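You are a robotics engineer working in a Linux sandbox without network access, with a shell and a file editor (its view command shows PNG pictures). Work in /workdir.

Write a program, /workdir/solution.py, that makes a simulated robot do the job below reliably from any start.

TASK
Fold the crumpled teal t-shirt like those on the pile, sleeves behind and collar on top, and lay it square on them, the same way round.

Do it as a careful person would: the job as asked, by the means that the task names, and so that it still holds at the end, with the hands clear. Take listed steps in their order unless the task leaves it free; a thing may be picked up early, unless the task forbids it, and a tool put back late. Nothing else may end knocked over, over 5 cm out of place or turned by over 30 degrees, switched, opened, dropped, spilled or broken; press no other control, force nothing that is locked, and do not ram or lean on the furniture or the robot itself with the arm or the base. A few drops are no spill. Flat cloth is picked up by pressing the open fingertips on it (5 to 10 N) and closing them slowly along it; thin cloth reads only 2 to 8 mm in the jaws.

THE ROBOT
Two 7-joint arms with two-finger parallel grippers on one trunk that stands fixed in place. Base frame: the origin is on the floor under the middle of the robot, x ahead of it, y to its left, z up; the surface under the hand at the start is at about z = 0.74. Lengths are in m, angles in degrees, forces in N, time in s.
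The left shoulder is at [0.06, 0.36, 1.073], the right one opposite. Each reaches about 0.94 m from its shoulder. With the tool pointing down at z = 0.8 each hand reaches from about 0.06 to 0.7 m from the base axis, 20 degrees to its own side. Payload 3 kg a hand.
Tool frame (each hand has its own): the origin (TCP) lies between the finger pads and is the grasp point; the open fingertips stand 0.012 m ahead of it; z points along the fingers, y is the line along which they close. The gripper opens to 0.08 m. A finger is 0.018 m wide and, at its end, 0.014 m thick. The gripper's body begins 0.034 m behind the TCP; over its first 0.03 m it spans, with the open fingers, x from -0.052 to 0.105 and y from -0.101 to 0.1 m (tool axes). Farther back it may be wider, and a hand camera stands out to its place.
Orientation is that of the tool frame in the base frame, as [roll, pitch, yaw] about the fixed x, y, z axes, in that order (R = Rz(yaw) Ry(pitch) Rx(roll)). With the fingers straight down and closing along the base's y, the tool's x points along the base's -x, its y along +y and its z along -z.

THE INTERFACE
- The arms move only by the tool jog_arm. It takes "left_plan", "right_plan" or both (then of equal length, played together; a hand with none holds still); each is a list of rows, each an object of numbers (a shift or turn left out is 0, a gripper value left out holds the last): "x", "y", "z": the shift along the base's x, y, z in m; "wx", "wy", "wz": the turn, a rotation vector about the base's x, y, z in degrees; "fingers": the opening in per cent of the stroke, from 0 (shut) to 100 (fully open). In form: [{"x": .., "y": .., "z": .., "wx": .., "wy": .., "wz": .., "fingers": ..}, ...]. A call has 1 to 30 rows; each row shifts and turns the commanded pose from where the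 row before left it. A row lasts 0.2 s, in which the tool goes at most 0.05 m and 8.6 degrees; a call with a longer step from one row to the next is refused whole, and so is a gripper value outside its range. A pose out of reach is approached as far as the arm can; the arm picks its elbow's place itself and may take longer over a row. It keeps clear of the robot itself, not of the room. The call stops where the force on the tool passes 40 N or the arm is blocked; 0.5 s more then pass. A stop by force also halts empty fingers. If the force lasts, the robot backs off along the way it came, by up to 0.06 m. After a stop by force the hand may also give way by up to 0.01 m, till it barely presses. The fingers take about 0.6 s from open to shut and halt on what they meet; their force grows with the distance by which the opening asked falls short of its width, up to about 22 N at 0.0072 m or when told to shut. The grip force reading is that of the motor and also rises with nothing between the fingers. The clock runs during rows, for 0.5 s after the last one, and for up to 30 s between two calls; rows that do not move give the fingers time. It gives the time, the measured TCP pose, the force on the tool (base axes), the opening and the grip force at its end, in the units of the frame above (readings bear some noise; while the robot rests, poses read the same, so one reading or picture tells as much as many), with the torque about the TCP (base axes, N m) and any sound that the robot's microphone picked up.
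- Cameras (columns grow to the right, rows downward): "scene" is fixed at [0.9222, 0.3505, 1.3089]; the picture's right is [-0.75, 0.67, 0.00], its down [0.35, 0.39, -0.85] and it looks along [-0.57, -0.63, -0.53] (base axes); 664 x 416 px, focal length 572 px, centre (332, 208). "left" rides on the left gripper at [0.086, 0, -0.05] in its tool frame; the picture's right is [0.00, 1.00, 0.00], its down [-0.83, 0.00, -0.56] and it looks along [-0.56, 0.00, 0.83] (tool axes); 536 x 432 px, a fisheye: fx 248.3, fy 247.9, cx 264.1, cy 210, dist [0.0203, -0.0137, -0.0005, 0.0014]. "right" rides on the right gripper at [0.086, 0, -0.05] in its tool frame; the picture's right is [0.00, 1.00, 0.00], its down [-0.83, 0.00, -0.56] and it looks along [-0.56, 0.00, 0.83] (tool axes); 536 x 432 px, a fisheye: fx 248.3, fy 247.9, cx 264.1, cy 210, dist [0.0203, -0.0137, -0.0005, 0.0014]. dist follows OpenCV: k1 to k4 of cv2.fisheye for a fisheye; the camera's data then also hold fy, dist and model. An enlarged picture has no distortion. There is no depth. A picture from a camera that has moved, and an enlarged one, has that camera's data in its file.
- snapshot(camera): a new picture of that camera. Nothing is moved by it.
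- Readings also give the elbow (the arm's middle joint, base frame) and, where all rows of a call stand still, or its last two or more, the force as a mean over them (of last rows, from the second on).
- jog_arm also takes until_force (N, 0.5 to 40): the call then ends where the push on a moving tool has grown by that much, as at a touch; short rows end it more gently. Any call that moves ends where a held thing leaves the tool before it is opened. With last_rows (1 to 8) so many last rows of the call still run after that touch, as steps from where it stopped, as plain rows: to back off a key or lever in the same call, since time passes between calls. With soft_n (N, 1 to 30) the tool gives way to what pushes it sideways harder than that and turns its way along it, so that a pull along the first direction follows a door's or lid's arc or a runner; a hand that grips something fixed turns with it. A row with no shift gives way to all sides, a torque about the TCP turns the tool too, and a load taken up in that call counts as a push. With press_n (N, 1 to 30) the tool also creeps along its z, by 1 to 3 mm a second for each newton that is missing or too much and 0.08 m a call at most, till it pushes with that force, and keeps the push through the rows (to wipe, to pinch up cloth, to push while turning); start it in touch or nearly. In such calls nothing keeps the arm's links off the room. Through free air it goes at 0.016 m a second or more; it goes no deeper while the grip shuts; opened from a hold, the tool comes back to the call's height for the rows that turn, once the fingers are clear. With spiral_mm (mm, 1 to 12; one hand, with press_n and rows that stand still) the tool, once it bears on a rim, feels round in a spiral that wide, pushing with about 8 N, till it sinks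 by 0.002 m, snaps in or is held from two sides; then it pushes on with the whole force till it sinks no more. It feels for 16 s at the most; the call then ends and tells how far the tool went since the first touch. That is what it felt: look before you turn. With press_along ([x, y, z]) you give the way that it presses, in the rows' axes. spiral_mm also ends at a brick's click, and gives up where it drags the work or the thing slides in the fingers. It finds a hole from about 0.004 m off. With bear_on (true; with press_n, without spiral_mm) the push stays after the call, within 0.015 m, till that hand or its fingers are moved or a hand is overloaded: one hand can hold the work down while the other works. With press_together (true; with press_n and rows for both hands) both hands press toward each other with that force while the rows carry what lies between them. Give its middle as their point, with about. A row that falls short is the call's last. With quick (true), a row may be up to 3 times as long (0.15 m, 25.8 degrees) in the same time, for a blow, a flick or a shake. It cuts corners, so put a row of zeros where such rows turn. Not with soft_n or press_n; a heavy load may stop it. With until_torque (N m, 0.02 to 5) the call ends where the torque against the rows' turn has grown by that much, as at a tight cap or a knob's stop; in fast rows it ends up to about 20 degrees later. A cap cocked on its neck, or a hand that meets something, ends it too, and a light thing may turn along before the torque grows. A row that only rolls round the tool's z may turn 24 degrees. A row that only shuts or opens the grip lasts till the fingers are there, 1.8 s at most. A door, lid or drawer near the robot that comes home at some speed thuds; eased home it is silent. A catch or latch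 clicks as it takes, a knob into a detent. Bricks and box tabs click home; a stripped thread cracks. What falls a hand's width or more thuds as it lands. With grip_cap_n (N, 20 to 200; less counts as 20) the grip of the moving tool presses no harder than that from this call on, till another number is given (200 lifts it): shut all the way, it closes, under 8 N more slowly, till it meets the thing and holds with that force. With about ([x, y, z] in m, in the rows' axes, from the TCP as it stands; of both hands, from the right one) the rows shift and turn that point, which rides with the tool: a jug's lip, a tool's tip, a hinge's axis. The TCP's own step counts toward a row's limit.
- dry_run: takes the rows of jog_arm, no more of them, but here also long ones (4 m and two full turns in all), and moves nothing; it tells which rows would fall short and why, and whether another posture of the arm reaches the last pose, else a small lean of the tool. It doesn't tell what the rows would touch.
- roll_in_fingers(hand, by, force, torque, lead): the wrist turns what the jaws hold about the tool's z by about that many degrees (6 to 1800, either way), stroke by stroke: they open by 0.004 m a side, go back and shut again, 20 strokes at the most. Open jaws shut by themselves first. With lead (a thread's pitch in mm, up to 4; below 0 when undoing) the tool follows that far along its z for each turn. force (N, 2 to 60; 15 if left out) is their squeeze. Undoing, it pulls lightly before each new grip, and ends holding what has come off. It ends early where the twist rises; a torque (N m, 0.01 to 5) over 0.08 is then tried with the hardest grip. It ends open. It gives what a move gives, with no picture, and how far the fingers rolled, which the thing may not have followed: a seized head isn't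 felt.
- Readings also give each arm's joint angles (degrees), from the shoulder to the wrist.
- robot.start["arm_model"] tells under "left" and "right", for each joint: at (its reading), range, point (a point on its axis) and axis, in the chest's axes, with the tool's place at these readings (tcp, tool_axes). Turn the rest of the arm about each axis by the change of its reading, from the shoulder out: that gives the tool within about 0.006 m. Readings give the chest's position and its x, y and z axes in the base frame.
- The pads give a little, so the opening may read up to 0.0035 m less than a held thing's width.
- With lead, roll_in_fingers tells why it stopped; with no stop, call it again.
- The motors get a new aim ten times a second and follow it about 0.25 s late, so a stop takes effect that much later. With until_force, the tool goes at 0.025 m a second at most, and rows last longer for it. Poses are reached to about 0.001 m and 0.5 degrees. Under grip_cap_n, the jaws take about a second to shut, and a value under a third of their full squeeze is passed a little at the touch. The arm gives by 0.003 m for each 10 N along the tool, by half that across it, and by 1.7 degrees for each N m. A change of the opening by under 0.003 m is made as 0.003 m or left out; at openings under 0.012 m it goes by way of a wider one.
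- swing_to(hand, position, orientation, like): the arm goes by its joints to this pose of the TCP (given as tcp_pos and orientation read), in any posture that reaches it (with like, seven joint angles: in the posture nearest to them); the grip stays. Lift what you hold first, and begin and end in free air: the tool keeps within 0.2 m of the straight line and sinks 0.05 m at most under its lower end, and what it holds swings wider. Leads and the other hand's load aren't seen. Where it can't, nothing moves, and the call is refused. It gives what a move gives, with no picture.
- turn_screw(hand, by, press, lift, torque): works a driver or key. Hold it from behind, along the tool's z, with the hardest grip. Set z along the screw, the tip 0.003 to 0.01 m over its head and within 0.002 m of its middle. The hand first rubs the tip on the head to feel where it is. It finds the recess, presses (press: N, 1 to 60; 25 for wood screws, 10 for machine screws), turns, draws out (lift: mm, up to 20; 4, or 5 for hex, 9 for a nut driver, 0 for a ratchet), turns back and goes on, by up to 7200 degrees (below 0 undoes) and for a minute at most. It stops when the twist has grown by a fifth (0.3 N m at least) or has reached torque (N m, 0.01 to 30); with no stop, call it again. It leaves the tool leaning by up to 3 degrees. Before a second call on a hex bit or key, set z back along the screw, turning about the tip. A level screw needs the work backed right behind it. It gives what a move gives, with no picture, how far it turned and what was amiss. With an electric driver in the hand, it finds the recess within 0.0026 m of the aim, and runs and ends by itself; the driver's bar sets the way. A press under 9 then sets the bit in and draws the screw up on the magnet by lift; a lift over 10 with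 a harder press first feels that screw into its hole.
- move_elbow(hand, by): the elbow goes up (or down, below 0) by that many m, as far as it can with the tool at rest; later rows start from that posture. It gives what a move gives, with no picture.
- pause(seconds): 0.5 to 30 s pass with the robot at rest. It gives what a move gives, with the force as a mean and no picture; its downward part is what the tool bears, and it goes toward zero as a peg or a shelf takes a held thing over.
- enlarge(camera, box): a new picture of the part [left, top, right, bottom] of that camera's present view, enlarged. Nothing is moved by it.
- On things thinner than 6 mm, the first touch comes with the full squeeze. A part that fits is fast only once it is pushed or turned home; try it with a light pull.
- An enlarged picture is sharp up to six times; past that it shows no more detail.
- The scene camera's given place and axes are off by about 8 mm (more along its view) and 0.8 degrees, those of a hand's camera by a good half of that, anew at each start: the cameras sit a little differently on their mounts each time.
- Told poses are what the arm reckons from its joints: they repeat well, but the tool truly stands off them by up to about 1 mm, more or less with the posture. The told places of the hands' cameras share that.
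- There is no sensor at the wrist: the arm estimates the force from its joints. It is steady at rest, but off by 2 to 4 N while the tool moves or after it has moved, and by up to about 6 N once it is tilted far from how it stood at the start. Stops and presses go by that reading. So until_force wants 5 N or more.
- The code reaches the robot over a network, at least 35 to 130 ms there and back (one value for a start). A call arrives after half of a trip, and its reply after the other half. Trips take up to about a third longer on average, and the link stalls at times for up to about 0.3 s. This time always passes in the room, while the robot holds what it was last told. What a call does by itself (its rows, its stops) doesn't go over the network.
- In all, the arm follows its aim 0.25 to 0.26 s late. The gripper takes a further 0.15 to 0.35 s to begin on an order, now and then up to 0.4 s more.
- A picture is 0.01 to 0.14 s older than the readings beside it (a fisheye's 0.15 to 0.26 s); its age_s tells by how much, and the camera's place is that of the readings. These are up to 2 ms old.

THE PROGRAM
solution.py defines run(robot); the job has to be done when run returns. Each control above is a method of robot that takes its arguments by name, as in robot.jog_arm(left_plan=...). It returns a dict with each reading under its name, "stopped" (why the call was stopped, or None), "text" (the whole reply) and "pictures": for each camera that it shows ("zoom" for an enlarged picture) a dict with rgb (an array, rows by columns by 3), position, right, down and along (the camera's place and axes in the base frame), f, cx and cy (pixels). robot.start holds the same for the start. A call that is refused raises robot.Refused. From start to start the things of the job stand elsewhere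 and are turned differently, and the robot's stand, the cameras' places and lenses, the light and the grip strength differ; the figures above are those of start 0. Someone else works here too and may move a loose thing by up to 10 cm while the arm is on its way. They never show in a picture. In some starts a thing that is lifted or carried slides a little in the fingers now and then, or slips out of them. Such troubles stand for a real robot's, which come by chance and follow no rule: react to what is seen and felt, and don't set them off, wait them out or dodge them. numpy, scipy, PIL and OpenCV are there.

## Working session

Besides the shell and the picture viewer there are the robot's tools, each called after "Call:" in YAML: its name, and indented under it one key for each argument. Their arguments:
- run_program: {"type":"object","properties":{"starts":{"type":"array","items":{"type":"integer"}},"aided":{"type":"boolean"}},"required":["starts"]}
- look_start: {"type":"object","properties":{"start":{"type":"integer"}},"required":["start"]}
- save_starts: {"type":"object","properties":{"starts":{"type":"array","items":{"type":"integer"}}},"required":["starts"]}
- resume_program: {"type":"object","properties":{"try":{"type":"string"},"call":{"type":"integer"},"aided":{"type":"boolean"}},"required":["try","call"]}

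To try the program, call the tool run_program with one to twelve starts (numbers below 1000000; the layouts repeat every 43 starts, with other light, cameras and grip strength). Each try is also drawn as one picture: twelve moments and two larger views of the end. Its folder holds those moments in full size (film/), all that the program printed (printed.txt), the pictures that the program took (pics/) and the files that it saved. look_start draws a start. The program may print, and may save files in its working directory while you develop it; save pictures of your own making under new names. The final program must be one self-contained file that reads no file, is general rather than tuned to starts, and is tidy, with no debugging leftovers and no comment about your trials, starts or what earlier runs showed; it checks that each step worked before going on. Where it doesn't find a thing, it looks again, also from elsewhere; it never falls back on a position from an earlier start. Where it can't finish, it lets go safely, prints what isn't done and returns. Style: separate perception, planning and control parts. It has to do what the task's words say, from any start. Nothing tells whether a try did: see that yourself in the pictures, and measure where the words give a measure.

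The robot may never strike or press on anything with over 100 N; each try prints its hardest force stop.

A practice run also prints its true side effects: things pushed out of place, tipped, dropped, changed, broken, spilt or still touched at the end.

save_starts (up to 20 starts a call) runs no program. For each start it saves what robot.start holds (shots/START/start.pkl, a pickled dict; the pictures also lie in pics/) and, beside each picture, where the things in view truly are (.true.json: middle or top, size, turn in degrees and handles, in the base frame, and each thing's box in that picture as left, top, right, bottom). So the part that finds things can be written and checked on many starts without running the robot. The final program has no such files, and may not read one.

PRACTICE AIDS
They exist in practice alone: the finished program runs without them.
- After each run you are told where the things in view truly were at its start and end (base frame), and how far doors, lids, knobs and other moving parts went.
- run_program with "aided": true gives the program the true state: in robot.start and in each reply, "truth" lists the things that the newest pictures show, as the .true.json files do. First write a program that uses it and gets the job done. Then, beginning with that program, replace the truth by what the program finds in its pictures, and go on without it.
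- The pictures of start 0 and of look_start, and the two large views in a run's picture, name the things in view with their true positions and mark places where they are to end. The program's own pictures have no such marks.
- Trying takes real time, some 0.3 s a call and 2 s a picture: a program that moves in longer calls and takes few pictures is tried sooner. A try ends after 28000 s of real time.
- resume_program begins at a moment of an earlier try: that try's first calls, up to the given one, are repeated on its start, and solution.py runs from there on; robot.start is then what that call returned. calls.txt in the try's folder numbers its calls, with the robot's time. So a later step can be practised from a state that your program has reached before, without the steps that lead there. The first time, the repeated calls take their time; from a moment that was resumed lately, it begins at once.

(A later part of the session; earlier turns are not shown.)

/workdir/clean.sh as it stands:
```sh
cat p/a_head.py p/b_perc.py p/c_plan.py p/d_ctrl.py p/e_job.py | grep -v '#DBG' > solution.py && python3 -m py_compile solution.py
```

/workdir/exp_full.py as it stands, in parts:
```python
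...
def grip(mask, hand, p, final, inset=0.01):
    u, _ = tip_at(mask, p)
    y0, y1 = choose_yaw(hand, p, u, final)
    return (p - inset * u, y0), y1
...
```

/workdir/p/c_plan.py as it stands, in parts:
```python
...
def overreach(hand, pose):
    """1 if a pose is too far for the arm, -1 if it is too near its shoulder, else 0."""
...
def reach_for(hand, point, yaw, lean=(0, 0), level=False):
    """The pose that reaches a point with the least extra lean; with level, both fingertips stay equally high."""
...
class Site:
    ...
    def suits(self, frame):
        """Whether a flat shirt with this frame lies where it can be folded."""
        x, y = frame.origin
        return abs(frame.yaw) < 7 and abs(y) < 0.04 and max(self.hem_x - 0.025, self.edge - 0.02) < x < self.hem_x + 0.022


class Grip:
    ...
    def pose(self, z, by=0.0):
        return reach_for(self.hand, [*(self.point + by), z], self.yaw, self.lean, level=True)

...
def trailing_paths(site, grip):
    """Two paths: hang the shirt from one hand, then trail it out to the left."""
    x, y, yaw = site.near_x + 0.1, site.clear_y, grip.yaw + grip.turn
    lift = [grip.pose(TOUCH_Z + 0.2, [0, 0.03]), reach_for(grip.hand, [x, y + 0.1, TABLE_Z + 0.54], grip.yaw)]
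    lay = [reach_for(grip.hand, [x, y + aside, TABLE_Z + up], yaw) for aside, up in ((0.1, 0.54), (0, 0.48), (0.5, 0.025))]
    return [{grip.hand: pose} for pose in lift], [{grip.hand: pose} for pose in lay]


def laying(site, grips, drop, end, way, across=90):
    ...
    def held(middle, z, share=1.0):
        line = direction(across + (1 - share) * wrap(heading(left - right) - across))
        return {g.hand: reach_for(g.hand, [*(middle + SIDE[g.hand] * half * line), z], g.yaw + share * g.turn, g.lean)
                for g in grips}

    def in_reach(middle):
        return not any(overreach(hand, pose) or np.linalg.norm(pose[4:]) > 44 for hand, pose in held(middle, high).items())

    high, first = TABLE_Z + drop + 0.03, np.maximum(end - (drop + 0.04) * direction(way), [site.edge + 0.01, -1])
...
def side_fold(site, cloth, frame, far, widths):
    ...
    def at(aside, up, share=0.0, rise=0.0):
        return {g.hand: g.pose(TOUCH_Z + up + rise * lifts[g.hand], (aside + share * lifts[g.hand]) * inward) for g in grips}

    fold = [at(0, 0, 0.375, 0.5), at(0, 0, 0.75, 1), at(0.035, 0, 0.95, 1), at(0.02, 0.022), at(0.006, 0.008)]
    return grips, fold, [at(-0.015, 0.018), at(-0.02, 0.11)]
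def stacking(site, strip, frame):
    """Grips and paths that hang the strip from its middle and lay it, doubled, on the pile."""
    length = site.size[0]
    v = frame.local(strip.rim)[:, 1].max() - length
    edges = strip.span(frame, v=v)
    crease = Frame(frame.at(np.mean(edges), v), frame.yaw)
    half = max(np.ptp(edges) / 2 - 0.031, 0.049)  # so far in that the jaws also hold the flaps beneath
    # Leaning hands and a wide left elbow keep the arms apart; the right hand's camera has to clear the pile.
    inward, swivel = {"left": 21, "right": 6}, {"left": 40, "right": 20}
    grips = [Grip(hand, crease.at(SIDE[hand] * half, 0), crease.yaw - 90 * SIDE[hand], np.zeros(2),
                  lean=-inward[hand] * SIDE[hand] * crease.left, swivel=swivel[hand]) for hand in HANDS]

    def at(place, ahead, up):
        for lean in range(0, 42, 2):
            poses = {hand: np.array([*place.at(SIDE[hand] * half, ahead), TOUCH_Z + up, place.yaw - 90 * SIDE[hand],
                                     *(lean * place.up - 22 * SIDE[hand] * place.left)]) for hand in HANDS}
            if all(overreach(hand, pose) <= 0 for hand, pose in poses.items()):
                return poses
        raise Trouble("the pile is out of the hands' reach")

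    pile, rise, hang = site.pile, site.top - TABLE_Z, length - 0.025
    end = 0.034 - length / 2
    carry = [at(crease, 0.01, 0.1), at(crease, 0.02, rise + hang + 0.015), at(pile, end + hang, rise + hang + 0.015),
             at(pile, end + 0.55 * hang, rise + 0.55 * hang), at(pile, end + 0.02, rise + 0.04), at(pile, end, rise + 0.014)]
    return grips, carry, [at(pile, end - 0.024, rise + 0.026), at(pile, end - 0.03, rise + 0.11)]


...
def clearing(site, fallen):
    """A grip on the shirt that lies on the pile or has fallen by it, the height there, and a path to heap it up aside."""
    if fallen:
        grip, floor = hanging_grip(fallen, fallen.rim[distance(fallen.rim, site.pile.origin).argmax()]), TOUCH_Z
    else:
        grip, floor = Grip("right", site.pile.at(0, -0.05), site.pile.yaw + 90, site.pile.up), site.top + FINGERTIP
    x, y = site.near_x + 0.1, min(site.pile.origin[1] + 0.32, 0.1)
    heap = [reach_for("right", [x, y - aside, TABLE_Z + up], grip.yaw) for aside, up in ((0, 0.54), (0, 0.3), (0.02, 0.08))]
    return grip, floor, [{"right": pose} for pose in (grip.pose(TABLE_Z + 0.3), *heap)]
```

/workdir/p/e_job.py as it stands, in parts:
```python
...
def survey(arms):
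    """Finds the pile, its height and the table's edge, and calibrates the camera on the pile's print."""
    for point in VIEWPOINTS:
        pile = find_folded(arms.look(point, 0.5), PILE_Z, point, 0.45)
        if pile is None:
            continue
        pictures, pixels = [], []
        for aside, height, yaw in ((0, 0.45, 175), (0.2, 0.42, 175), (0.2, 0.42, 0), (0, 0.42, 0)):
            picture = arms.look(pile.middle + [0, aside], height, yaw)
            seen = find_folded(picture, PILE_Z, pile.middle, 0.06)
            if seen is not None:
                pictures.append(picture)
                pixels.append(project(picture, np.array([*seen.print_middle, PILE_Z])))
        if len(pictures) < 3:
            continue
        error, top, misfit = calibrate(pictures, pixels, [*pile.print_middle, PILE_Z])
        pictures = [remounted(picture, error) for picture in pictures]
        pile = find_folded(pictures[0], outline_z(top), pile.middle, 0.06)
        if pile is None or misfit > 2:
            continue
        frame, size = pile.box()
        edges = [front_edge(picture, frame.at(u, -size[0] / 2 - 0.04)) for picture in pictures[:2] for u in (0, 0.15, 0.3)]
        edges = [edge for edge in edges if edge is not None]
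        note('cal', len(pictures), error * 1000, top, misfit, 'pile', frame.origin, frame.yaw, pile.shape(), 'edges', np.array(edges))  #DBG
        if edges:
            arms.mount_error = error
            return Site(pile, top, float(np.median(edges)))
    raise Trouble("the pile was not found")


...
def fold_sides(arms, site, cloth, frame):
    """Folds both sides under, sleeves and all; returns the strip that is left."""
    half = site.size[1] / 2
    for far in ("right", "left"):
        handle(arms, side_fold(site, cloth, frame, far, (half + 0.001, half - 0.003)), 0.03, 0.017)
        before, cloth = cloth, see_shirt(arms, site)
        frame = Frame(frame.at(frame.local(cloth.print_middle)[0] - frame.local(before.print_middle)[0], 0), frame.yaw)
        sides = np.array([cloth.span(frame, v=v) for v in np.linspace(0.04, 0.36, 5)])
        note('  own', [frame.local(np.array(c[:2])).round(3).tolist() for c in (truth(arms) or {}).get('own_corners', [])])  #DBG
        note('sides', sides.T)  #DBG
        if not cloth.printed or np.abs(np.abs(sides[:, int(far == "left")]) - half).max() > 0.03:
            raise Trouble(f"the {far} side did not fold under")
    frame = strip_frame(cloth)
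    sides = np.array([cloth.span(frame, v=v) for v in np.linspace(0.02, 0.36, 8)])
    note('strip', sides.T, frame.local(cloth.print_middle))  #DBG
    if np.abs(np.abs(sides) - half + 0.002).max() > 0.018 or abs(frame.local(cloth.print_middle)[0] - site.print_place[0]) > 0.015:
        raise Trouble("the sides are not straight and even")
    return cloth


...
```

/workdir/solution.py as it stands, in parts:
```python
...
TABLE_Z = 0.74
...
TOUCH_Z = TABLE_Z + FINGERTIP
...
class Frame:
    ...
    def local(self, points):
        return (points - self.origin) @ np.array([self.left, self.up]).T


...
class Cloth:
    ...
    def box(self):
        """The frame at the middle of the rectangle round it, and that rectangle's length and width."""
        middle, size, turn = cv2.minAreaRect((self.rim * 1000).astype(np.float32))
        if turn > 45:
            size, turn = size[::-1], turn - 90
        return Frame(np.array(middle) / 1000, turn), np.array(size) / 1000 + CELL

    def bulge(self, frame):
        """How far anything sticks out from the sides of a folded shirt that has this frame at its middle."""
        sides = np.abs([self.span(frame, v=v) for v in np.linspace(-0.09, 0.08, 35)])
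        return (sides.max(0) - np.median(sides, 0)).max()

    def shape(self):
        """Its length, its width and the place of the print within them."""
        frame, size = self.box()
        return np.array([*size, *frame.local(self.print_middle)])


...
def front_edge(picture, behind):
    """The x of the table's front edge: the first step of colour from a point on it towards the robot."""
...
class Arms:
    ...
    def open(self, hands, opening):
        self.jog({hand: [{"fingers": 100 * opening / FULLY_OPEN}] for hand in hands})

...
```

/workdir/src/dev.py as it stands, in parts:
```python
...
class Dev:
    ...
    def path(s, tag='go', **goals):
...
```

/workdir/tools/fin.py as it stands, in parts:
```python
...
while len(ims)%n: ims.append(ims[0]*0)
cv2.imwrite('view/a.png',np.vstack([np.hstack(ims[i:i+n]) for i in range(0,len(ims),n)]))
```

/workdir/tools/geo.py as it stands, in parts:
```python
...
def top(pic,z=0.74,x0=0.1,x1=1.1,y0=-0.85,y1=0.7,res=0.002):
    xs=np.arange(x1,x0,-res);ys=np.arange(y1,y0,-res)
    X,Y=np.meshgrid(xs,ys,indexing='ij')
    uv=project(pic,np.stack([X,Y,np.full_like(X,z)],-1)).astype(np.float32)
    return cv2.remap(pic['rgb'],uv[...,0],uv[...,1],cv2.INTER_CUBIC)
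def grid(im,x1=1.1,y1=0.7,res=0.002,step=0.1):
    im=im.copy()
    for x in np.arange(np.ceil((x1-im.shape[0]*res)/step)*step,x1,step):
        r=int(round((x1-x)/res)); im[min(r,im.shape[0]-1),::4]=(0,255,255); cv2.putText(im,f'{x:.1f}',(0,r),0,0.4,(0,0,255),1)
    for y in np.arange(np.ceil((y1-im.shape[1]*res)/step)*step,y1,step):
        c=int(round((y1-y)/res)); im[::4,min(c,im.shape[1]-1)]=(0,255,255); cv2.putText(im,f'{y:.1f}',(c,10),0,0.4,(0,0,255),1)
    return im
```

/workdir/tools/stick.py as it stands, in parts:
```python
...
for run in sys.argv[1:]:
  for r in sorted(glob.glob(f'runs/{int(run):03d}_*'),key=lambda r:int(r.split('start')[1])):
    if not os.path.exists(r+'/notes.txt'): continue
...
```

```bash
cd /workdir && cat > tools/lint.py <<'EOF'
import ast,collections
src=open('solution.py').read(); t=ast.parse(src)
loads=collections.Counter()
for n in ast.walk(t):
    if isinstance(n,ast.Name) and isinstance(n.ctx,ast.Load): loads[n.id]+=1
    if isinstance(n,ast.Attribute) and isinstance(n.ctx,ast.Load): loads[n.attr]+=1
for n in ast.walk(t):
    if isinstance(n,(ast.FunctionDef,ast.ClassDef)) and not loads[n.name] and not n.name.startswith('__'): print('unused def',n.name)
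    if isinstance(n,ast.Attribute) and isinstance(n.ctx,ast.Store) and not loads[n.attr]: print('unused attr',n.attr)
    if isinstance(n,ast.FunctionDef):
        used={x.id for x in ast.walk(n) if isinstance(x,ast.Name) and isinstance(x.ctx,ast.Load)}
        for a in n.args.args:
            if a.arg not in used and a.arg!='self': print('unused arg',n.name,a.arg)
        for x in ast.walk(n):
            if isinstance(x,ast.Name) and isinstance(x.ctx,ast.Store) and x.id not in used and x.id!='_': print('unused local',n.name,x.id)
for n in t.body:
    if isinstance(n,ast.Assign):
        for x in ast.walk(n):
            if isinstance(x,ast.Name) and isinstance(x.ctx,ast.Store) and not loads[x.id]: print('unused const',x.id)
    if isinstance(n,(ast.Import,ast.ImportFrom)):
        for a in n.names:
            if not loads[a.asname or a.name]: print('unused import',a.name)
import builtins
defined=set(dir(builtins))|{x.id for x in ast.walk(t) if isinstance(x,ast.Name) and isinstance(x.ctx,ast.Store)}|{x.name for x in ast.walk(t) if isinstance(x,(ast.FunctionDef,ast.ClassDef,ast.ExceptHandler))}|{x.arg for x in ast.walk(t) if isinstance(x,ast.arg)}|{a.asname or a.name for x in ast.walk(t) if isinstance(x,(ast.Import,ast.ImportFrom)) for a in x.names}
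print('undefined',{x.id for x in ast.walk(t) if isinstance(x,ast.Name)}-defined)
for i,l in enumerate(src.split('\n'),1):
    if len(l)>120: print(i,len(l),l.strip()[:70])
EOF
python3 tools/lint.py; cat tools/geo.py | head -30
```

```text
unused def run
undefined set()
389 122 return abs(frame.yaw) < 7 and abs(y) < 0.04 and max(self.hem_x - 0.025
460 123 lay = [reach_for(grip.hand, [x, y + aside, TABLE_Z + up], yaw) for asi
480 123 return not any(overreach(hand, pose) or np.linalg.norm(pose[4:]) > 44 
526 125 return {g.hand: g.pose(TOUCH_Z + up + rise * lifts[g.hand], (aside + s
555 125 at(pile, end + 0.55 * hang, rise + 0.55 * hang), at(pile, end + 0.02, 
588 122 """A grip on the shirt that lies on the pile or has fallen by it, the 
594 124 heap = [reach_for("right", [x, y - aside, TABLE_Z + up], grip.yaw) for
751 123 edges = [front_edge(picture, frame.at(u, -size[0] / 2 - 0.04)) for pic
866 131 if np.abs(np.abs(sides) - half + 0.002).max() > 0.018 or abs(frame.loc
import numpy as np, cv2
def project(pic,P):
    d=P-np.asarray(pic['position'])
    x=d@np.asarray(pic['right']);y=d@np.asarray(pic['down']);z=d@np.asarray(pic['along'])
    if pic.get('model')=='fisheye':
        r=np.hypot(x,y)+1e-12;t=np.arctan2(r,z);k=pic['dist']
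        td=t*(1+k[0]*t**2+k[1]*t**4+k[2]*t**6+k[3]*t**8)
        return np.stack([pic['cx']+pic['f']*td*x/r,pic['cy']+pic['fy']*td*y/r],-1)
    z=np.maximum(z,1e-3)
    return np.stack([pic['cx']+pic['f']*x/z,pic['cy']+pic['f']*y/z],-1)
def top(pic,z=0.74,x0=0.1,x1=1.1,y0=-0.85,y1=0.7,res=0.002):
    xs=np.arange(x1,x0,-res);ys=np.arange(y1,y0,-res)
    X,Y=np.meshgrid(xs,ys,indexing='ij')
    uv=project(pic,np.stack([X,Y,np.full_like(X,z)],-1)).astype(np.float32)
    return cv2.remap(pic['rgb'],uv[...,0],uv[...,1],cv2.INTER_CUBIC)
def grid(im,x1=1.1,y1=0.7,res=0.002,step=0.1):
    im=im.copy()
    for x in np.arange(np.ceil((x1-im.shape[0]*res)/step)*step,x1,step):
        r=int(round((x1-x)/res)); im[min(r,im.shape[0]-1),::4]=(0,255,255); cv2.putText(im,f'{x:.1f}',(0,r),0,0.4,(0,0,255),1)
    for y in np.arange(np.ceil((y1-im.shape[1]*res)/step)*step,y1,step):
        c=int(round((y1-y)/res)); im[::4,min(c,im.shape[1]-1)]=(0,255,255); cv2.putText(im,f'{y:.1f}',(c,10),0,0.4,(0,0,255),1)
    return im
```

```bash
cd /workdir && python3 - <<'EOF'
import sys; sys.path.insert(0,'tools'); from ed import *
c='p/c_plan.py'; e='p/e_job.py'
sub(c,'''        return abs(frame.yaw) < 7 and abs(y) < 0.04 and max(self.hem_x - 0.025, self.edge - 0.02) < x < self.hem_x + 0.022
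''','''        nearest = max(self.hem_x - 0.025, self.edge - 0.02)
        return abs(frame.yaw) < 7 and abs(y) < 0.04 and nearest < x < self.hem_x + 0.022
''')
sub(c,'''    lay = [reach_for(grip.hand, [x, y + aside, TABLE_Z + up], yaw) for aside, up in ((0.1, 0.54), (0, 0.48), (0.5, 0.025))]
''','''    lay = [reach_for(grip.hand, [x, y + aside, TABLE_Z + up], yaw)
           for aside, up in ((0.1, 0.54), (0, 0.48), (0.5, 0.025))]
''')
sub(c,'''        return not any(overreach(hand, pose) or np.linalg.norm(pose[4:]) > 44 for hand, pose in held(middle, high).items())
''','''        poses = held(middle, high)
        return not any(overreach(hand, pose) or np.linalg.norm(pose[4:]) > 44 for hand, pose in poses.items())
''')
sub(c,'''        return {g.hand: g.pose(TOUCH_Z + up + rise * lifts[g.hand], (aside + share * lifts[g.hand]) * inward) for g in grips}
''','''        return {g.hand: g.pose(TOUCH_Z + up + rise * lifts[g.hand], (aside + share * lifts[g.hand]) * inward)
                for g in grips}
''')
sub(c,'''    carry = [at(crease, 0.01, 0.1), at(crease, 0.02, rise + hang + 0.015), at(pile, end + hang, rise + hang + 0.015),
             at(pile, end + 0.55 * hang, rise + 0.55 * hang), at(pile, end + 0.02, rise + 0.04), at(pile, end, rise + 0.014)]
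''','''    carry = [at(crease, 0.01, 0.1), at(crease, 0.02, rise + hang + 0.015),
             at(pile, end + hang, rise + hang + 0.015), at(pile, end + 0.55 * hang, rise + 0.55 * hang),
             at(pile, end + 0.02, rise + 0.04), at(pile, end, rise + 0.014)]
''')
sub(c,'''"""A grip on the shirt that lies on the pile or has fallen by it, the height there, and a path to heap it up aside."""''',
 '''"""A grip on the shirt that lies on the pile or has fallen by it, the height there, and a path to take it aside."""''')
sub(c,'''    heap = [reach_for("right", [x, y - aside, TABLE_Z + up], grip.yaw) for aside, up in ((0, 0.54), (0, 0.3), (0.02, 0.08))]
''','''    heap = [reach_for("right", [x, y - aside, TABLE_Z + up], grip.yaw)
            for aside, up in ((0, 0.54), (0, 0.3), (0.02, 0.08))]
''')
sub(e,'''        edges = [front_edge(picture, frame.at(u, -size[0] / 2 - 0.04)) for picture in pictures[:2] for u in (0, 0.15, 0.3)]
''','''        edges = [front_edge(picture, frame.at(u, -size[0] / 2 - 0.04))
                 for picture in pictures[:2] for u in (0, 0.15, 0.3)]
''')
sub(e,'''    if np.abs(np.abs(sides) - half + 0.002).max() > 0.018 or abs(frame.local(cloth.print_middle)[0] - site.print_place[0]) > 0.015:
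''','''    off_centre = abs(frame.local(cloth.print_middle)[0] - site.print_place[0])
    if np.abs(np.abs(sides) - half + 0.002).max() > 0.018 or off_centre > 0.015:
''')
EOF
sh clean.sh; python3 tools/lint.py; grep -n "note(\|mark(\|log(\|keep(\|pickle\|open(" solution.py
cat > tools/fin2.py <<'EOF'
import sys,glob,os,json,cv2,numpy as np
sys.path.insert(0,'tools')
from geo import *
# fin2.py run[:starts] size : last top view of each try of a clean run, and the stack's measures
G={}; exec(open('solution.py').read(),G)
run,_,only=sys.argv[1].partition(':')
runs=sorted(glob.glob(f'runs/{int(run):03d}_*'),key=lambda r:int(r.split('start')[1]))
if only: runs=[r for r in runs if r.split('start')[1] in only.split(',')]
S=int(sys.argv[2]);H=0.17;ims=[]
def load(f):
    pic=json.load(open(f)); pic={k:(np.array(v) if isinstance(v,list) else v) for k,v in pic.items()}
    pic['rgb']=cv2.imread(f[:-4]+'png')[...,::-1].copy(); return pic
for r in runs:
    fs=sorted(glob.glob(r+'/pics/*_right.json'),key=lambda f:int(os.path.basename(f).split('_')[0]))
    pic=load(fs[-1]); c=G['find_folded'](pic,0.799,pic['position'][:2],0.25)
    m=c.box()[0].origin if c else pic['position'][:2]
    if c: print(r[5:],len(fs),'size',c.box()[1].round(3),'yaw',round(c.box()[0].yaw,1),'bulge',c.bulge(c.box()[0]).round(3),'|',open(r+'/printed.txt').read().strip().replace('\n',' / ')[:400])
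    else: print(r[5:],'no stack',open(r+'/printed.txt').read())
    a=top(pic,0.795,m[0]-H,m[0]+H,m[1]-H,m[1]+H,2*H/S)[:S,:S,::-1]; im=np.zeros((S,S,3),np.uint8)
    im[:a.shape[0],:a.shape[1]]=np.clip(a*(235/max(np.percentile(a.max(2),90),60)),0,255)
    cv2.putText(im,r.split('start')[1],(4,14),0,0.5,(255,0,0),1); ims.append(im)
n=int(os.environ.get('COLS',min(len(runs),1980//S)))
while len(ims)%n: ims.append(ims[0]*0)
cv2.imwrite('view/a.png',np.vstack([np.hstack(ims[i:i+n]) for i in range(0,len(ims),n)]))
EOF
python3 tools/fin2.py 71:101,103 300
```

```text
unused def run
undefined set()
221:    shade = np.log(np.where(covered[..., None], np.nan, view + 10.0))[:, band]
652:    def open(self, hands, opening):
705:        for step in (self.lower, lambda: self.open(HANDS, 0.03), lambda: self.rise(HANDS, TOUCH_Z + 0.16),
717:        self.open(["right"], FULLY_OPEN)
809:    arms.open([grip.hand], 0.022)
823:    arms.open(HANDS, 0.022)
857:    arms.open(HANDS, release)
071_start101 19 size [0.228 0.197] yaw -2.2 bulge 0.009 | The shirt lies folded on the pile.
071_start103 19 size [0.216 0.194] yaw -3.4 bulge 0.014 | The shirt lies folded on the pile.
```

Call:
run_program:
  starts: [215,216,217,218,219,220,221,222,223,224,225,226]
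  aided: false

```text
start 215: the program ran to its end; ended at 371 s after 148 calls; force stops 0; side effects: none; picture: runs/072_start215/film.png
truly, at the start (base frame, m): teal t-shirt middle [0.705, -0.154, 0.766], its own corners (two of the hem, then the upper outer ends) [[0.657, -0.259, 0.742], [0.633, -0.086, 0.747], [0.692, -0.114, 0.741], [0.703, -0.2, 0.741]], the middle of its top edge [0.715, -0.084, 0.751], 22% lying open; folded teal t-shirt middle [0.65, -0.447, 0.771], turned -89.0 degrees; folded teal t-shirt middle [0.66, -0.443, 0.75], turned -91.0 degrees
truly, at the end (base frame, m): teal t-shirt middle [0.645, -0.435, 0.797], its own corners (two of the hem, then the upper outer ends) [[0.734, -0.4, 0.788], [0.693, -0.488, 0.792], [0.71, -0.454, 0.791], [0.679, -0.407, 0.803]], the middle of its top edge [0.758, -0.433, 0.787], 27% lying open
The shirt lies folded on the pile.

start 216: the program ran to its end; ended at 393 s after 156 calls; force stops 0; side effects: none; picture: runs/072_start216/film.png
truly, at the start (base frame, m): teal t-shirt middle [0.52, -0.207, 0.766], its own corners (two of the hem, then the upper outer ends) [[0.454, -0.301, 0.742], [0.462, -0.127, 0.747], [0.515, -0.166, 0.741], [0.51, -0.252, 0.741]], the middle of its top edge [0.543, -0.14, 0.751], 22% lying open; folded teal t-shirt middle [0.5, -0.497, 0.771], turned -89.0 degrees; folded teal t-shirt middle [0.51, -0.493, 0.75], turned -91.0 degrees
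truly, at the end (base frame, m): teal t-shirt middle [0.489, -0.489, 0.796], its own corners (two of the hem, then the upper outer ends) [[0.543, -0.421, 0.786], [0.518, -0.559, 0.784], [0.542, -0.505, 0.788], [0.537, -0.454, 0.783]], the middle of its top edge [0.613, -0.483, 0.783], 29% lying open; folded teal t-shirt middle [0.5, -0.494, 0.771], turned -92.0 degrees; shaft oiler middle [0.355, 0.688, 0.781], turned -97.0 degrees; folded teal t-shirt middle [0.507, -0.499, 0.75], turned -93.0 degrees; grease pot middle [0.423, 0.688, 0.763], turned -83.0 degrees; cell tester middle [0.491, 0.688, 0.772], turned -76.0 degrees
The shirt lies folded on the pile.

start 217: the program ran to its end; ended at 481 s after 199 calls; force stops 0; side effects: none; picture: runs/072_start217/film.png
truly, at the start (base frame, m): teal t-shirt middle [0.484, -0.093, 0.766], its own corners (two of the hem, then the upper outer ends) [[0.429, -0.194, 0.742], [0.418, -0.02, 0.747], [0.475, -0.052, 0.741], [0.479, -0.139, 0.741]], the middle of its top edge [0.5, -0.024, 0.751], 22% lying open; folded teal t-shirt middle [0.5, -0.397, 0.771], turned -89.0 degrees; folded teal t-shirt middle [0.51, -0.393, 0.75], turned -91.0 degrees
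truly, at the end (base frame, m): teal t-shirt middle [0.484, -0.387, 0.798], its own corners (two of the hem, then the upper outer ends) [[0.536, -0.369, 0.783], [0.535, -0.413, 0.783], [0.544, -0.39, 0.783], [0.519, -0.378, 0.787]], the middle of its top edge [0.612, -0.396, 0.783], 28% lying open; folded teal t-shirt middle [0.498, -0.393, 0.771], turned -92.0 degrees; folded teal t-shirt middle [0.506, -0.398, 0.75], turned -93.0 degrees
Spreading the shirt anew: the fingers caught no cloth.
The shirt lies folded on the pile.

start 218: the program ran to its end; ended at 376 s after 149 calls; force stops 0; side effects: none; picture: runs/072_start218/film.png
truly, at the start (base frame, m): teal t-shirt middle [0.516, -0.213, 0.766], its own corners (two of the hem, then the upper outer ends) [[0.428, -0.287, 0.742], [0.481, -0.121, 0.747], [0.522, -0.171, 0.741], [0.494, -0.254, 0.741]], the middle of its top edge [0.556, -0.154, 0.751], 22% lying open; folded teal t-shirt middle [0.55, -0.497, 0.771], turned -89.0 degrees; folded teal t-shirt middle [0.56, -0.493, 0.75], turned -91.0 degrees
truly, at the end (base frame, m): teal t-shirt middle [0.545, -0.49, 0.796], its own corners (two of the hem, then the upper outer ends) [[0.619, -0.423, 0.789], [0.596, -0.522, 0.796], [0.599, -0.518, 0.784], [0.599, -0.474, 0.783]], the middle of its top edge [0.665, -0.489, 0.783], 28% lying open; shaft oiler middle [0.405, 0.688, 0.781], turned -97.0 degrees; folded teal t-shirt middle [0.552, -0.494, 0.771], turned -92.0 degrees; grease pot middle [0.473, 0.688, 0.763], turned -83.0 degrees; folded teal t-shirt middle [0.559, -0.498, 0.75], turned -93.0 degrees
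The shirt lies folded on the pile.

start 219: the program ran to its end; ended at 367 s after 149 calls; force stops 0; side effects: none; picture: runs/072_start219/film.png
truly, at the start (base frame, m): teal t-shirt middle [0.697, -0.194, 0.766], its own corners (two of the hem, then the upper outer ends) [[0.691, -0.309, 0.742], [0.605, -0.157, 0.747], [0.67, -0.161, 0.741], [0.712, -0.238, 0.741]], the middle of its top edge [0.68, -0.125, 0.751], 22% lying open; folded teal t-shirt middle [0.65, -0.497, 0.771], turned -89.0 degrees; folded teal t-shirt middle [0.66, -0.493, 0.75], turned -91.0 degrees
truly, at the end (base frame, m): teal t-shirt middle [0.643, -0.488, 0.796], its own corners (two of the hem, then the upper outer ends) [[0.754, -0.422, 0.783], [0.713, -0.519, 0.786], [0.697, -0.503, 0.79], [0.674, -0.463, 0.787]], the middle of its top edge [0.757, -0.489, 0.783], 27% lying open; shaft oiler middle [0.505, 0.688, 0.781], turned -97.0 degrees
The shirt lies folded on the pile.

start 220: the program ran to its end; ended at 371 s after 157 calls; force stops 0; side effects: none; picture: runs/072_start220/film.png
truly, at the start (base frame, m): teal t-shirt middle [0.649, -0.086, 0.766], its own corners (two of the hem, then the upper outer ends) [[0.58, -0.178, 0.742], [0.593, -0.004, 0.747], [0.645, -0.044, 0.741], [0.637, -0.13, 0.741]], the middle of its top edge [0.674, -0.019, 0.751], 22% lying open; folded teal t-shirt middle [0.6, -0.397, 0.771], turned -89.0 degrees; folded teal t-shirt middle [0.61, -0.393, 0.75], turned -91.0 degrees
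truly, at the end (base frame, m): teal t-shirt middle [0.588, -0.391, 0.795], its own corners (two of the hem, then the upper outer ends) [[0.681, -0.352, 0.787], [0.655, -0.46, 0.799], [0.639, -0.412, 0.795], [0.642, -0.382, 0.796]], the middle of its top edge [0.698, -0.392, 0.783], 28% lying open; folded teal t-shirt middle [0.596, -0.392, 0.771], turned -92.0 degrees; folded teal t-shirt middle [0.604, -0.397, 0.75], turned -93.0 degrees
The shirt lies folded on the pile.

start 221: the program ran to its end; ended at 370 s after 149 calls; force stops 0; side effects: none; picture: runs/072_start221/film.png
truly, at the start (base frame, m): teal t-shirt middle [0.649, -0.165, 0.766], its own corners (two of the hem, then the upper outer ends) [[0.612, -0.274, 0.742], [0.571, -0.105, 0.747], [0.632, -0.126, 0.741], [0.651, -0.211, 0.741]], the middle of its top edge [0.652, -0.094, 0.751], 22% lying open; folded teal t-shirt middle [0.65, -0.447, 0.771], turned -89.0 degrees; folded teal t-shirt middle [0.66, -0.443, 0.75], turned -91.0 degrees
truly, at the end (base frame, m): teal t-shirt middle [0.643, -0.441, 0.795], its own corners (two of the hem, then the upper outer ends) [[0.739, -0.382, 0.789], [0.711, -0.488, 0.79], [0.703, -0.446, 0.787], [0.702, -0.408, 0.793]], the middle of its top edge [0.755, -0.45, 0.783], 27% lying open
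The shirt lies folded on the pile.

start 222: the program ran to its end; ended at 1170 s after 459 calls; force stops 0; side effects: none; picture: runs/072_start222/film.png
truly, at the start (base frame, m): teal t-shirt middle [0.699, -0.203, 0.766], its own corners (two of the hem, then the upper outer ends) [[0.688, -0.318, 0.742], [0.609, -0.163, 0.747], [0.673, -0.17, 0.741], [0.712, -0.248, 0.741]], the middle of its top edge [0.685, -0.134, 0.751], 22% lying open; folded teal t-shirt middle [0.65, -0.497, 0.771], turned -89.0 degrees; folded teal t-shirt middle [0.66, -0.493, 0.75], turned -91.0 degrees
truly, at the end (base frame, m): teal t-shirt middle [0.628, -0.486, 0.796], its own corners (two of the hem, then the upper outer ends) [[0.731, -0.423, 0.788], [0.7, -0.515, 0.788], [0.683, -0.498, 0.787], [0.677, -0.473, 0.787]], the middle of its top edge [0.739, -0.499, 0.783], 27% lying open; shaft oiler middle [0.505, 0.688, 0.781], turned -97.0 degrees
This go failed: a part of the shirt sticks out.
Spreading the shirt anew: the fingers caught no cloth.
The shirt lies folded on the pile.

start 223: the program ran to its end; ended at 396 s after 156 calls; force stops 0; side effects: none; picture: runs/072_start223/film.png
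truly, at the start (base frame, m): teal t-shirt middle [0.586, -0.237, 0.766], its own corners (two of the hem, then the upper outer ends) [[0.547, -0.345, 0.742], [0.509, -0.176, 0.747], [0.57, -0.198, 0.741], [0.587, -0.284, 0.741]], the middle of its top edge [0.59, -0.167, 0.751], 22% lying open; folded teal t-shirt middle [0.5, -0.547, 0.771], turned -89.0 degrees; folded teal t-shirt middle [0.51, -0.543, 0.75], turned -91.0 degrees
truly, at the end (base frame, m): teal t-shirt middle [0.492, -0.535, 0.797], its own corners (two of the hem, then the upper outer ends) [[0.553, -0.481, 0.783], [0.541, -0.567, 0.783], [0.534, -0.534, 0.784], [0.549, -0.498, 0.783]], the middle of its top edge [0.619, -0.549, 0.78], 28% lying open; shaft oiler middle [0.355, 0.638, 0.781], turned -97.0 degrees; grease pot middle [0.423, 0.638, 0.763], turned -83.0 degrees; cell tester middle [0.491, 0.638, 0.772], turned -76.0 degrees; folded teal t-shirt middle [0.5, -0.541, 0.771], turned -92.0 degrees; receiver battery middle [0.559, 0.638, 0.768], turned -104.0 degrees
The shirt lies folded on the pile.

start 224: the program ran to its end; ended at 1154 s after 445 calls; force stops 0; side effects: none; picture: runs/072_start224/film.png
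truly, at the start (base frame, m): teal t-shirt middle [0.617, -0.253, 0.766], its own corners (two of the hem, then the upper outer ends) [[0.61, -0.368, 0.742], [0.526, -0.216, 0.747], [0.591, -0.22, 0.741], [0.632, -0.297, 0.741]], the middle of its top edge [0.601, -0.184, 0.751], 22% lying open; folded teal t-shirt middle [0.55, -0.547, 0.771], turned -89.0 degrees; folded teal t-shirt middle [0.56, -0.543, 0.75], turned -91.0 degrees
truly, at the end (base frame, m): teal t-shirt middle [0.527, -0.536, 0.797], its own corners (two of the hem, then the upper outer ends) [[0.565, -0.498, 0.784], [0.564, -0.618, 0.786], [0.576, -0.55, 0.786], [0.578, -0.51, 0.786]], the middle of its top edge [0.657, -0.556, 0.783], 28% lying open; shaft oiler middle [0.405, 0.638, 0.781], turned -97.0 degrees; grease pot middle [0.473, 0.638, 0.763], turned -83.0 degrees; cell tester middle [0.541, 0.638, 0.772], turned -76.0 degrees; folded teal t-shirt middle [0.543, -0.543, 0.771], turned -92.0 degrees
This go failed: a part of the shirt sticks out.
The shirt lies folded on the pile.

start 225: the program ran to its end; ended at 2373 s after 964 calls; force stops 0; side effects: none; picture: runs/072_start225/film.png
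truly, at the start (base frame, m): teal t-shirt middle [0.608, -0.297, 0.766], its own corners (two of the hem, then the upper outer ends) [[0.576, -0.407, 0.742], [0.528, -0.239, 0.747], [0.59, -0.259, 0.741], [0.612, -0.343, 0.741]], the middle of its top edge [0.608, -0.226, 0.751], 22% lying open; folded teal t-shirt middle [0.55, -0.597, 0.771], turned -89.0 degrees; folded teal t-shirt middle [0.56, -0.593, 0.75], turned -91.0 degrees
truly, at the end (base frame, m): teal t-shirt middle [0.539, -0.588, 0.796], its own corners (two of the hem, then the upper outer ends) [[0.636, -0.543, 0.784], [0.604, -0.624, 0.789], [0.595, -0.61, 0.783], [0.598, -0.572, 0.786]], the middle of its top edge [0.656, -0.589, 0.783], 28% lying open; shaft oiler middle [0.405, 0.588, 0.781], turned -97.0 degrees; grease pot middle [0.473, 0.588, 0.763], turned -83.0 degrees; cell tester middle [0.541, 0.588, 0.772], turned -76.0 degrees; receiver battery middle [0.609, 0.588, 0.768], turned -104.0 degrees
This go failed: a part of the shirt sticks out.
Spreading the shirt anew: the fingers caught no cloth.
Spreading the shirt anew: the fingers caught no cloth.
Spreading the shirt anew: the fingers caught no cloth.
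Spreading the shirt anew: the fingers caught no cloth.
This go failed: the shirt does not lie square on the pile.
Spreading the shirt anew: the fingers caught no cloth.
Spreading the shirt anew: the fingers caught no cloth.
Spreading the shirt anew: the fingers caught no cloth.
Spreading the shirt anew: the fingers caught no cloth.
This go failed: the shirt would not lie flat.
The shirt lies folded on the pile.

start 226: the program ran to its end; ended at 377 s after 148 calls; force stops 0; side effects: none; picture: runs/072_start226/film.png
truly, at the start (base frame, m): teal t-shirt middle [0.538, -0.243, 0.766], its own corners (two of the hem, then the upper outer ends) [[0.454, -0.321, 0.742], [0.498, -0.153, 0.747], [0.542, -0.201, 0.741], [0.518, -0.285, 0.741]], the middle of its top edge [0.574, -0.182, 0.751], 22% lying open; folded teal t-shirt middle [0.5, -0.547, 0.771], turned -89.0 degrees; folded teal t-shirt middle [0.51, -0.543, 0.75], turned -91.0 degrees
truly, at the end (base frame, m): teal t-shirt middle [0.479, -0.537, 0.796], its own corners (two of the hem, then the upper outer ends) [[0.518, -0.47, 0.786], [0.496, -0.57, 0.785], [0.517, -0.565, 0.783], [0.521, -0.523, 0.783]], the middle of its top edge [0.615, -0.541, 0.783], 29% lying open; shaft oiler middle [0.355, 0.638, 0.781], turned -97.0 degrees; grease pot middle [0.423, 0.638, 0.763], turned -83.0 degrees; cell tester middle [0.491, 0.638, 0.772], turned -76.0 degrees; folded teal t-shirt middle [0.499, -0.543, 0.771], turned -93.0 degrees; receiver battery middle [0.559, 0.638, 0.768], turned -104.0 degrees; folded teal t-shirt middle [0.506, -0.547, 0.75], turned -93.0 degrees
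The shirt lies folded on the pile.
```

```bash
cd /workdir && cp solution.py sol_072.py && COLS=6 python3 tools/fin2.py 72 320 | cut -c1-110
```

```text
072_start215 19 size [0.226 0.187] yaw 3.5 bulge 0.005 | The shirt lies folded on the pile.
072_start216 20 size [0.23  0.188] yaw 2.4 bulge 0.005 | The shirt lies folded on the pile.
072_start217 22 size [0.228 0.181] yaw -2.4 bulge 0.005 | Spreading the shirt anew: the fingers caught no clot
072_start218 19 size [0.226 0.188] yaw -2.2 bulge 0.007 | The shirt lies folded on the pile.
072_start219 19 size [0.225 0.186] yaw -1.1 bulge 0.007 | The shirt lies folded on the pile.
072_start220 20 size [0.228 0.192] yaw 0.0 bulge 0.004 | The shirt lies folded on the pile.
072_start221 19 size [0.223 0.184] yaw -2.7 bulge 0.007 | The shirt lies folded on the pile.
072_start222 46 size [0.224 0.192] yaw 0.0 bulge 0.006 | This go failed: a part of the shirt sticks out. / Spr
072_start223 20 size [0.235 0.184] yaw -3.7 bulge 0.005 | The shirt lies folded on the pile.
072_start224 44 size [0.233 0.182] yaw -3.4 bulge 0.006 | This go failed: a part of the shirt sticks out. / Th
072_start225 81 size [0.23 0.19] yaw -3.2 bulge 0.006 | This go failed: a part of the shirt sticks out. / Spre
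072_start226 19 size [0.242 0.186] yaw -1.8 bulge 0.013 | The shirt lies folded on the pile.
```

View /workdir/view/a.png

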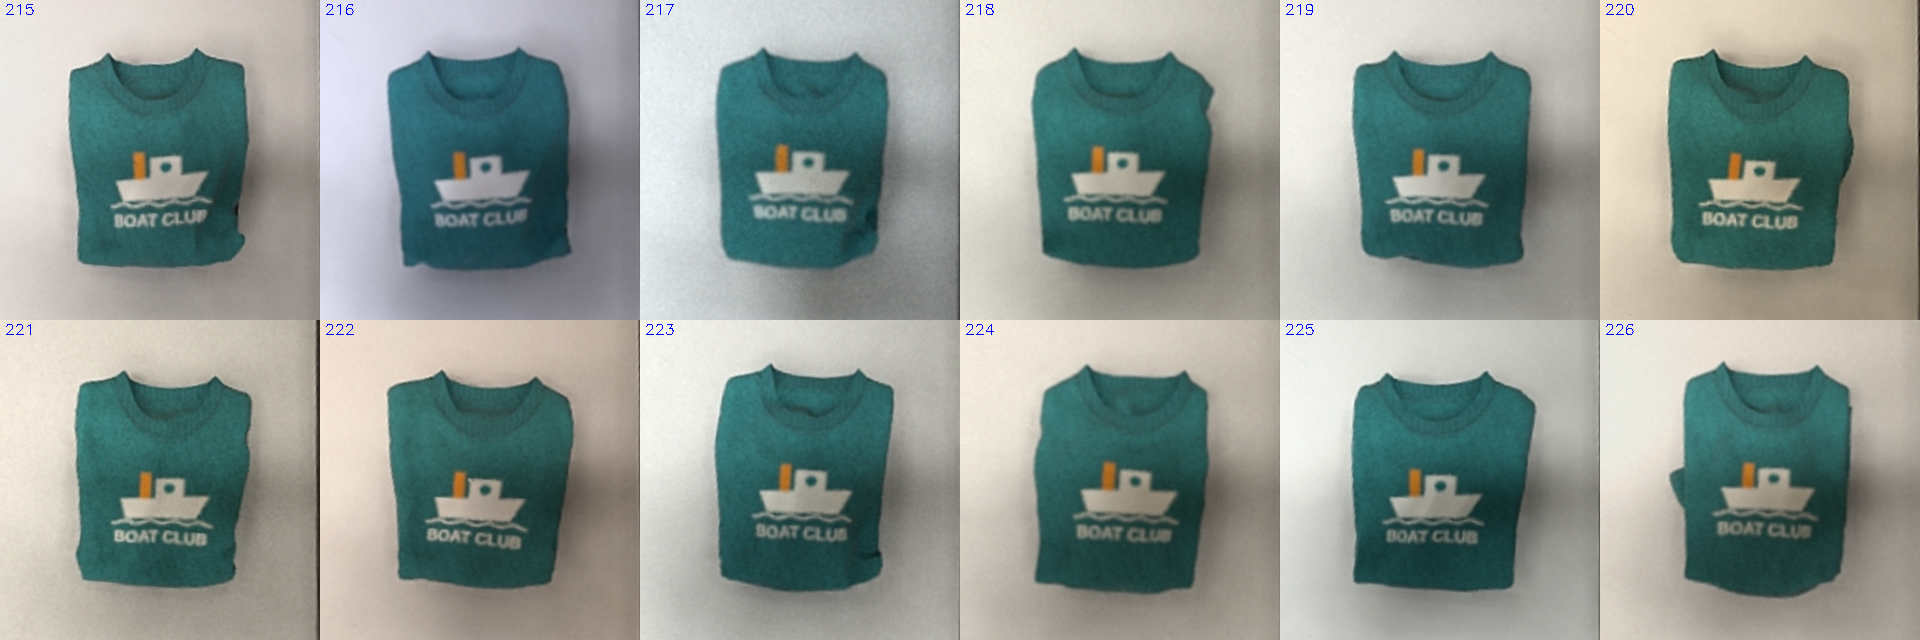

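View /workdir/runs/072_start226/film.png

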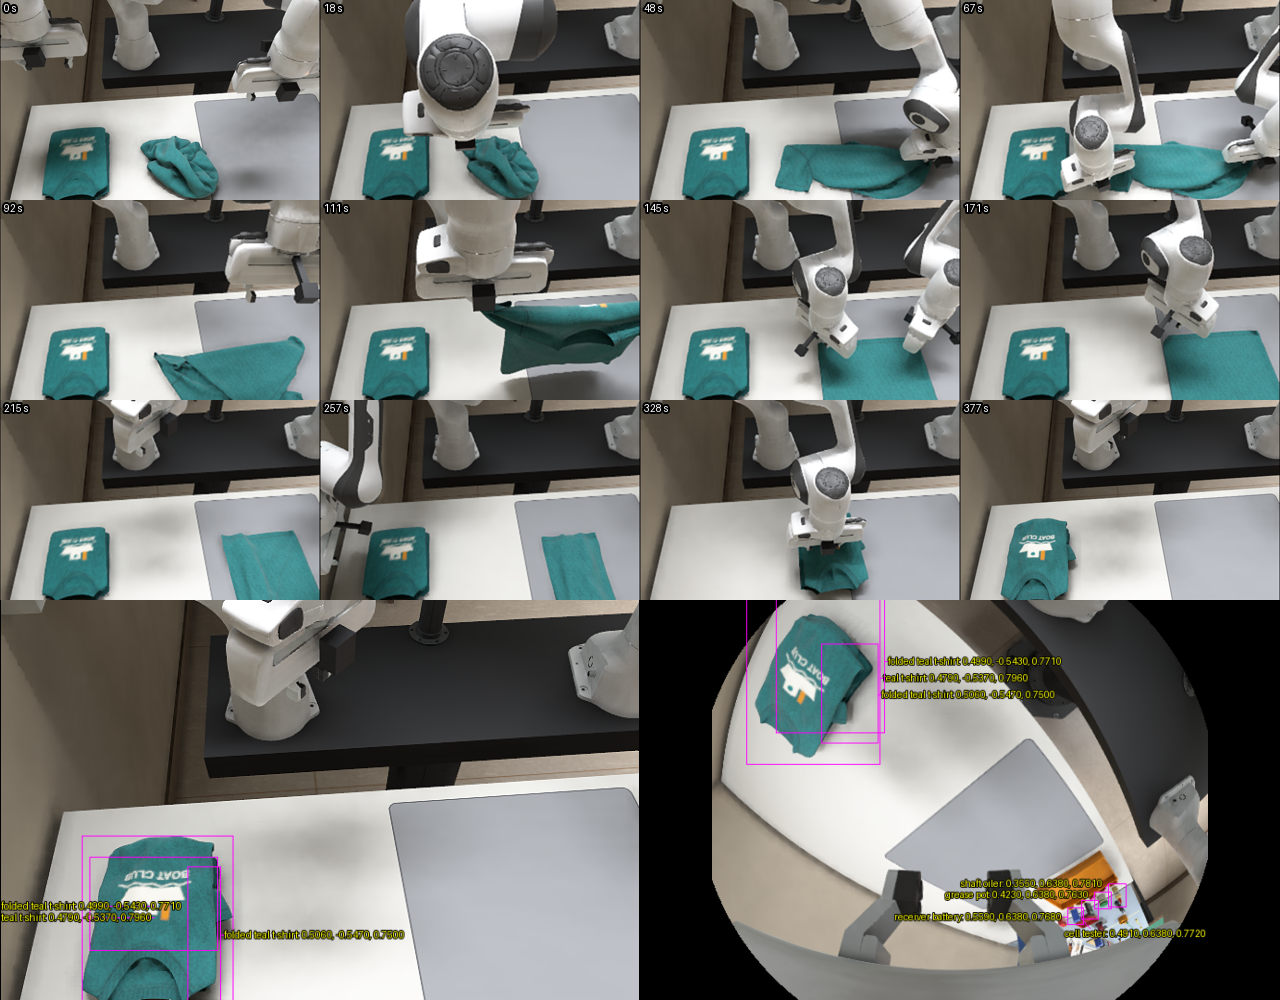

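```bash
cd /workdir && head -c 1500 runs/072_start225/calls.txt; echo; grep -c . runs/072_start225/calls.txt; grep -n "press_n" runs/072_start217/calls.txt | cut -c1-200; ls runs/072_start217/pics | grep png
```

```text
1 3.3 s swing_to
2 8.0 s swing_to
3 8.8 s jog_arm
4 8.8 s snapshot
5 10.6 s swing_to
6 11.3 s jog_arm
7 11.4 s snapshot
8 13.0 s swing_to
9 13.8 s jog_arm
10 13.9 s snapshot
11 18.8 s swing_to
12 19.5 s jog_arm
13 19.6 s snapshot
14 21.2 s swing_to
15 22.0 s jog_arm
16 22.1 s snapshot
17 26.5 s swing_to
18 27.3 s jog_arm
19 27.4 s snapshot
20 31.7 s swing_to
21 33.2 s jog_arm
22 35.1 s jog_arm
23 37.3 s jog_arm
24 40.4 s jog_arm
25 45.3 s swing_to
26 49.6 s jog_arm
27 50.8 s jog_arm
28 52.0 s jog_arm
29 54.5 s swing_to
30 56.0 s jog_arm
31 56.1 s snapshot
32 60.2 s swing_to
33 63.1 s swing_to
34 64.5 s jog_arm
35 66.4 s jog_arm
36 69.2 s jog_arm
37 72.0 s jog_arm
38 74.6 s jog_arm
39 78.4 s jog_arm
40 84.0 s jog_arm
41 85.1 s jog_arm
42 88.0 s swing_to
43 92.1 s swing_to
44 93.7 s jog_arm
45 93.7 s snapshot
46 97.2 s swing_to
47 100.9 s swing_to
48 103.0 s swing_to
49 104.6 s jog_arm
50 106.4 s jog_arm
51 112.8 s jog_arm
52 115.6 s jog_arm
53 118.2 s jog_arm
54 121.6 s jog_arm
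55 123.7 s jog_arm
56 127.5 s jog_arm
57 129.4 s jog_arm
58 130.5 s jog_arm
59 134.4 s swing_to
60 138.7 s swing_to
61 140.5 s jog_arm
62 140.5 s snapshot
63 142.3 s swing_to
64 145.0 s swing_to
65 146.9 s jog_arm
66 148.8 s jog_arm
67 151.7 s jog_arm
68 155.1 s jog_arm
69 158.3 s jog_arm
70 161.0 s jog_arm
71 163.9 s jog_arm
72 168.7 s jog_arm
73 169.9 s jog_arm
74 171.1 s jog_arm
75 173.6 s swing_to
76 175.5 s swing_to
77 177.1 s jog_arm
78 177.2 s snapshot
79 180.0 s swing_to
80 183.6 s swing_to
81 1
964
000_left.png
000_right.png
000_scene.png
005_right.png
008_right.png
012_right.png
016_right.png
019_right.png
023_right.png
040_right.png
059_right.png
082_right.png
105_right.png
124_right.png
143_right.png
162_right.png
175_right.png
192_right.png
195_right.png
204_right.png
207_right.png
225_right.png
234_right.png
237_right.png
```

```bash
cd /workdir && cat > tools/seq.py <<'EOF'
import sys,glob,os,json,cv2,numpy as np
sys.path.insert(0,'tools')
from geo import *
# seq.py dir first last size : top views of a clean run's pictures
r,a,b,S=sys.argv[1],int(sys.argv[2]),int(sys.argv[3]),int(sys.argv[4])
fs=sorted(glob.glob(r+'/pics/*_right.json'),key=lambda f:int(os.path.basename(f).split('_')[0]))[a:b]
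ims=[]
for k,f in enumerate(fs,a):
    pic=json.load(open(f)); pic={k:(np.array(v) if isinstance(v,list) else v) for k,v in pic.items()}
    pic['rgb']=cv2.imread(f[:-4]+'png')
    res=0.9/S
    im=top(pic,0.75,0.3,1.0,-0.5,0.4,res)[:int(S*7/9),:S]
    im=np.clip(im*(235/max(np.percentile(im.max(2),90),60)),0,255).astype(np.uint8)
    im=grid(im,1.0,0.4,res,0.2)
    cv2.putText(im,f'{k}:'+os.path.basename(f)[:-11],(30,28),0,0.5,(255,0,0),1); ims.append(im)
n=1980//S
while len(ims)%n: ims.append(ims[0]*0)
cv2.imwrite('view/a.png',np.vstack([np.hstack(ims[i:i+n]) for i in range(0,len(ims),n)]))
EOF
python3 tools/seq.py runs/072_start225 17 73 245; python3 - <<'EOF'
# number of calls between snapshots
L=[l.split() for l in open('/workdir/runs/072_start225/calls.txt')]
s=[i for i,l in enumerate(L) if l[-1]=='snapshot']
print([(k+1,s[k+1]-s[k]) for k in range(len(s)-1)])
EOF
```

```text
[(1, 3), (2, 3), (3, 3), (4, 3), (5, 3), (6, 12), (7, 14), (8, 17), (9, 16), (10, 12), (11, 14), (12, 3), (13, 8), (14, 3), (15, 16), (16, 6), (17, 11), (18, 8), (19, 8), (20, 8), (21, 3), (22, 12), (23, 14), (24, 17), (25, 19), (26, 19), (27, 19), (28, 19), (29, 12), (30, 14), (31, 17), (32, 16), (33, 16), (34, 12), (35, 14), (36, 3), (37, 8), (38, 3), (39, 16), (40, 6), (41, 11), (42, 8), (43, 3), (44, 12), (45, 14), (46, 16), (47, 19), (48, 19), (49, 19), (50, 19), (51, 12), (52, 14), (53, 16), (54, 16), (55, 16), (56, 16), (57, 17), (58, 16), (59, 16), (60, 16), (61, 16), (62, 12), (63, 14), (64, 16), (65, 16), (66, 16), (67, 16), (68, 16), (69, 19), (70, 16), (71, 12), (72, 14), (73, 3), (74, 8), (75, 8), (76, 3), (77, 16), (78, 8), (79, 3)]
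```

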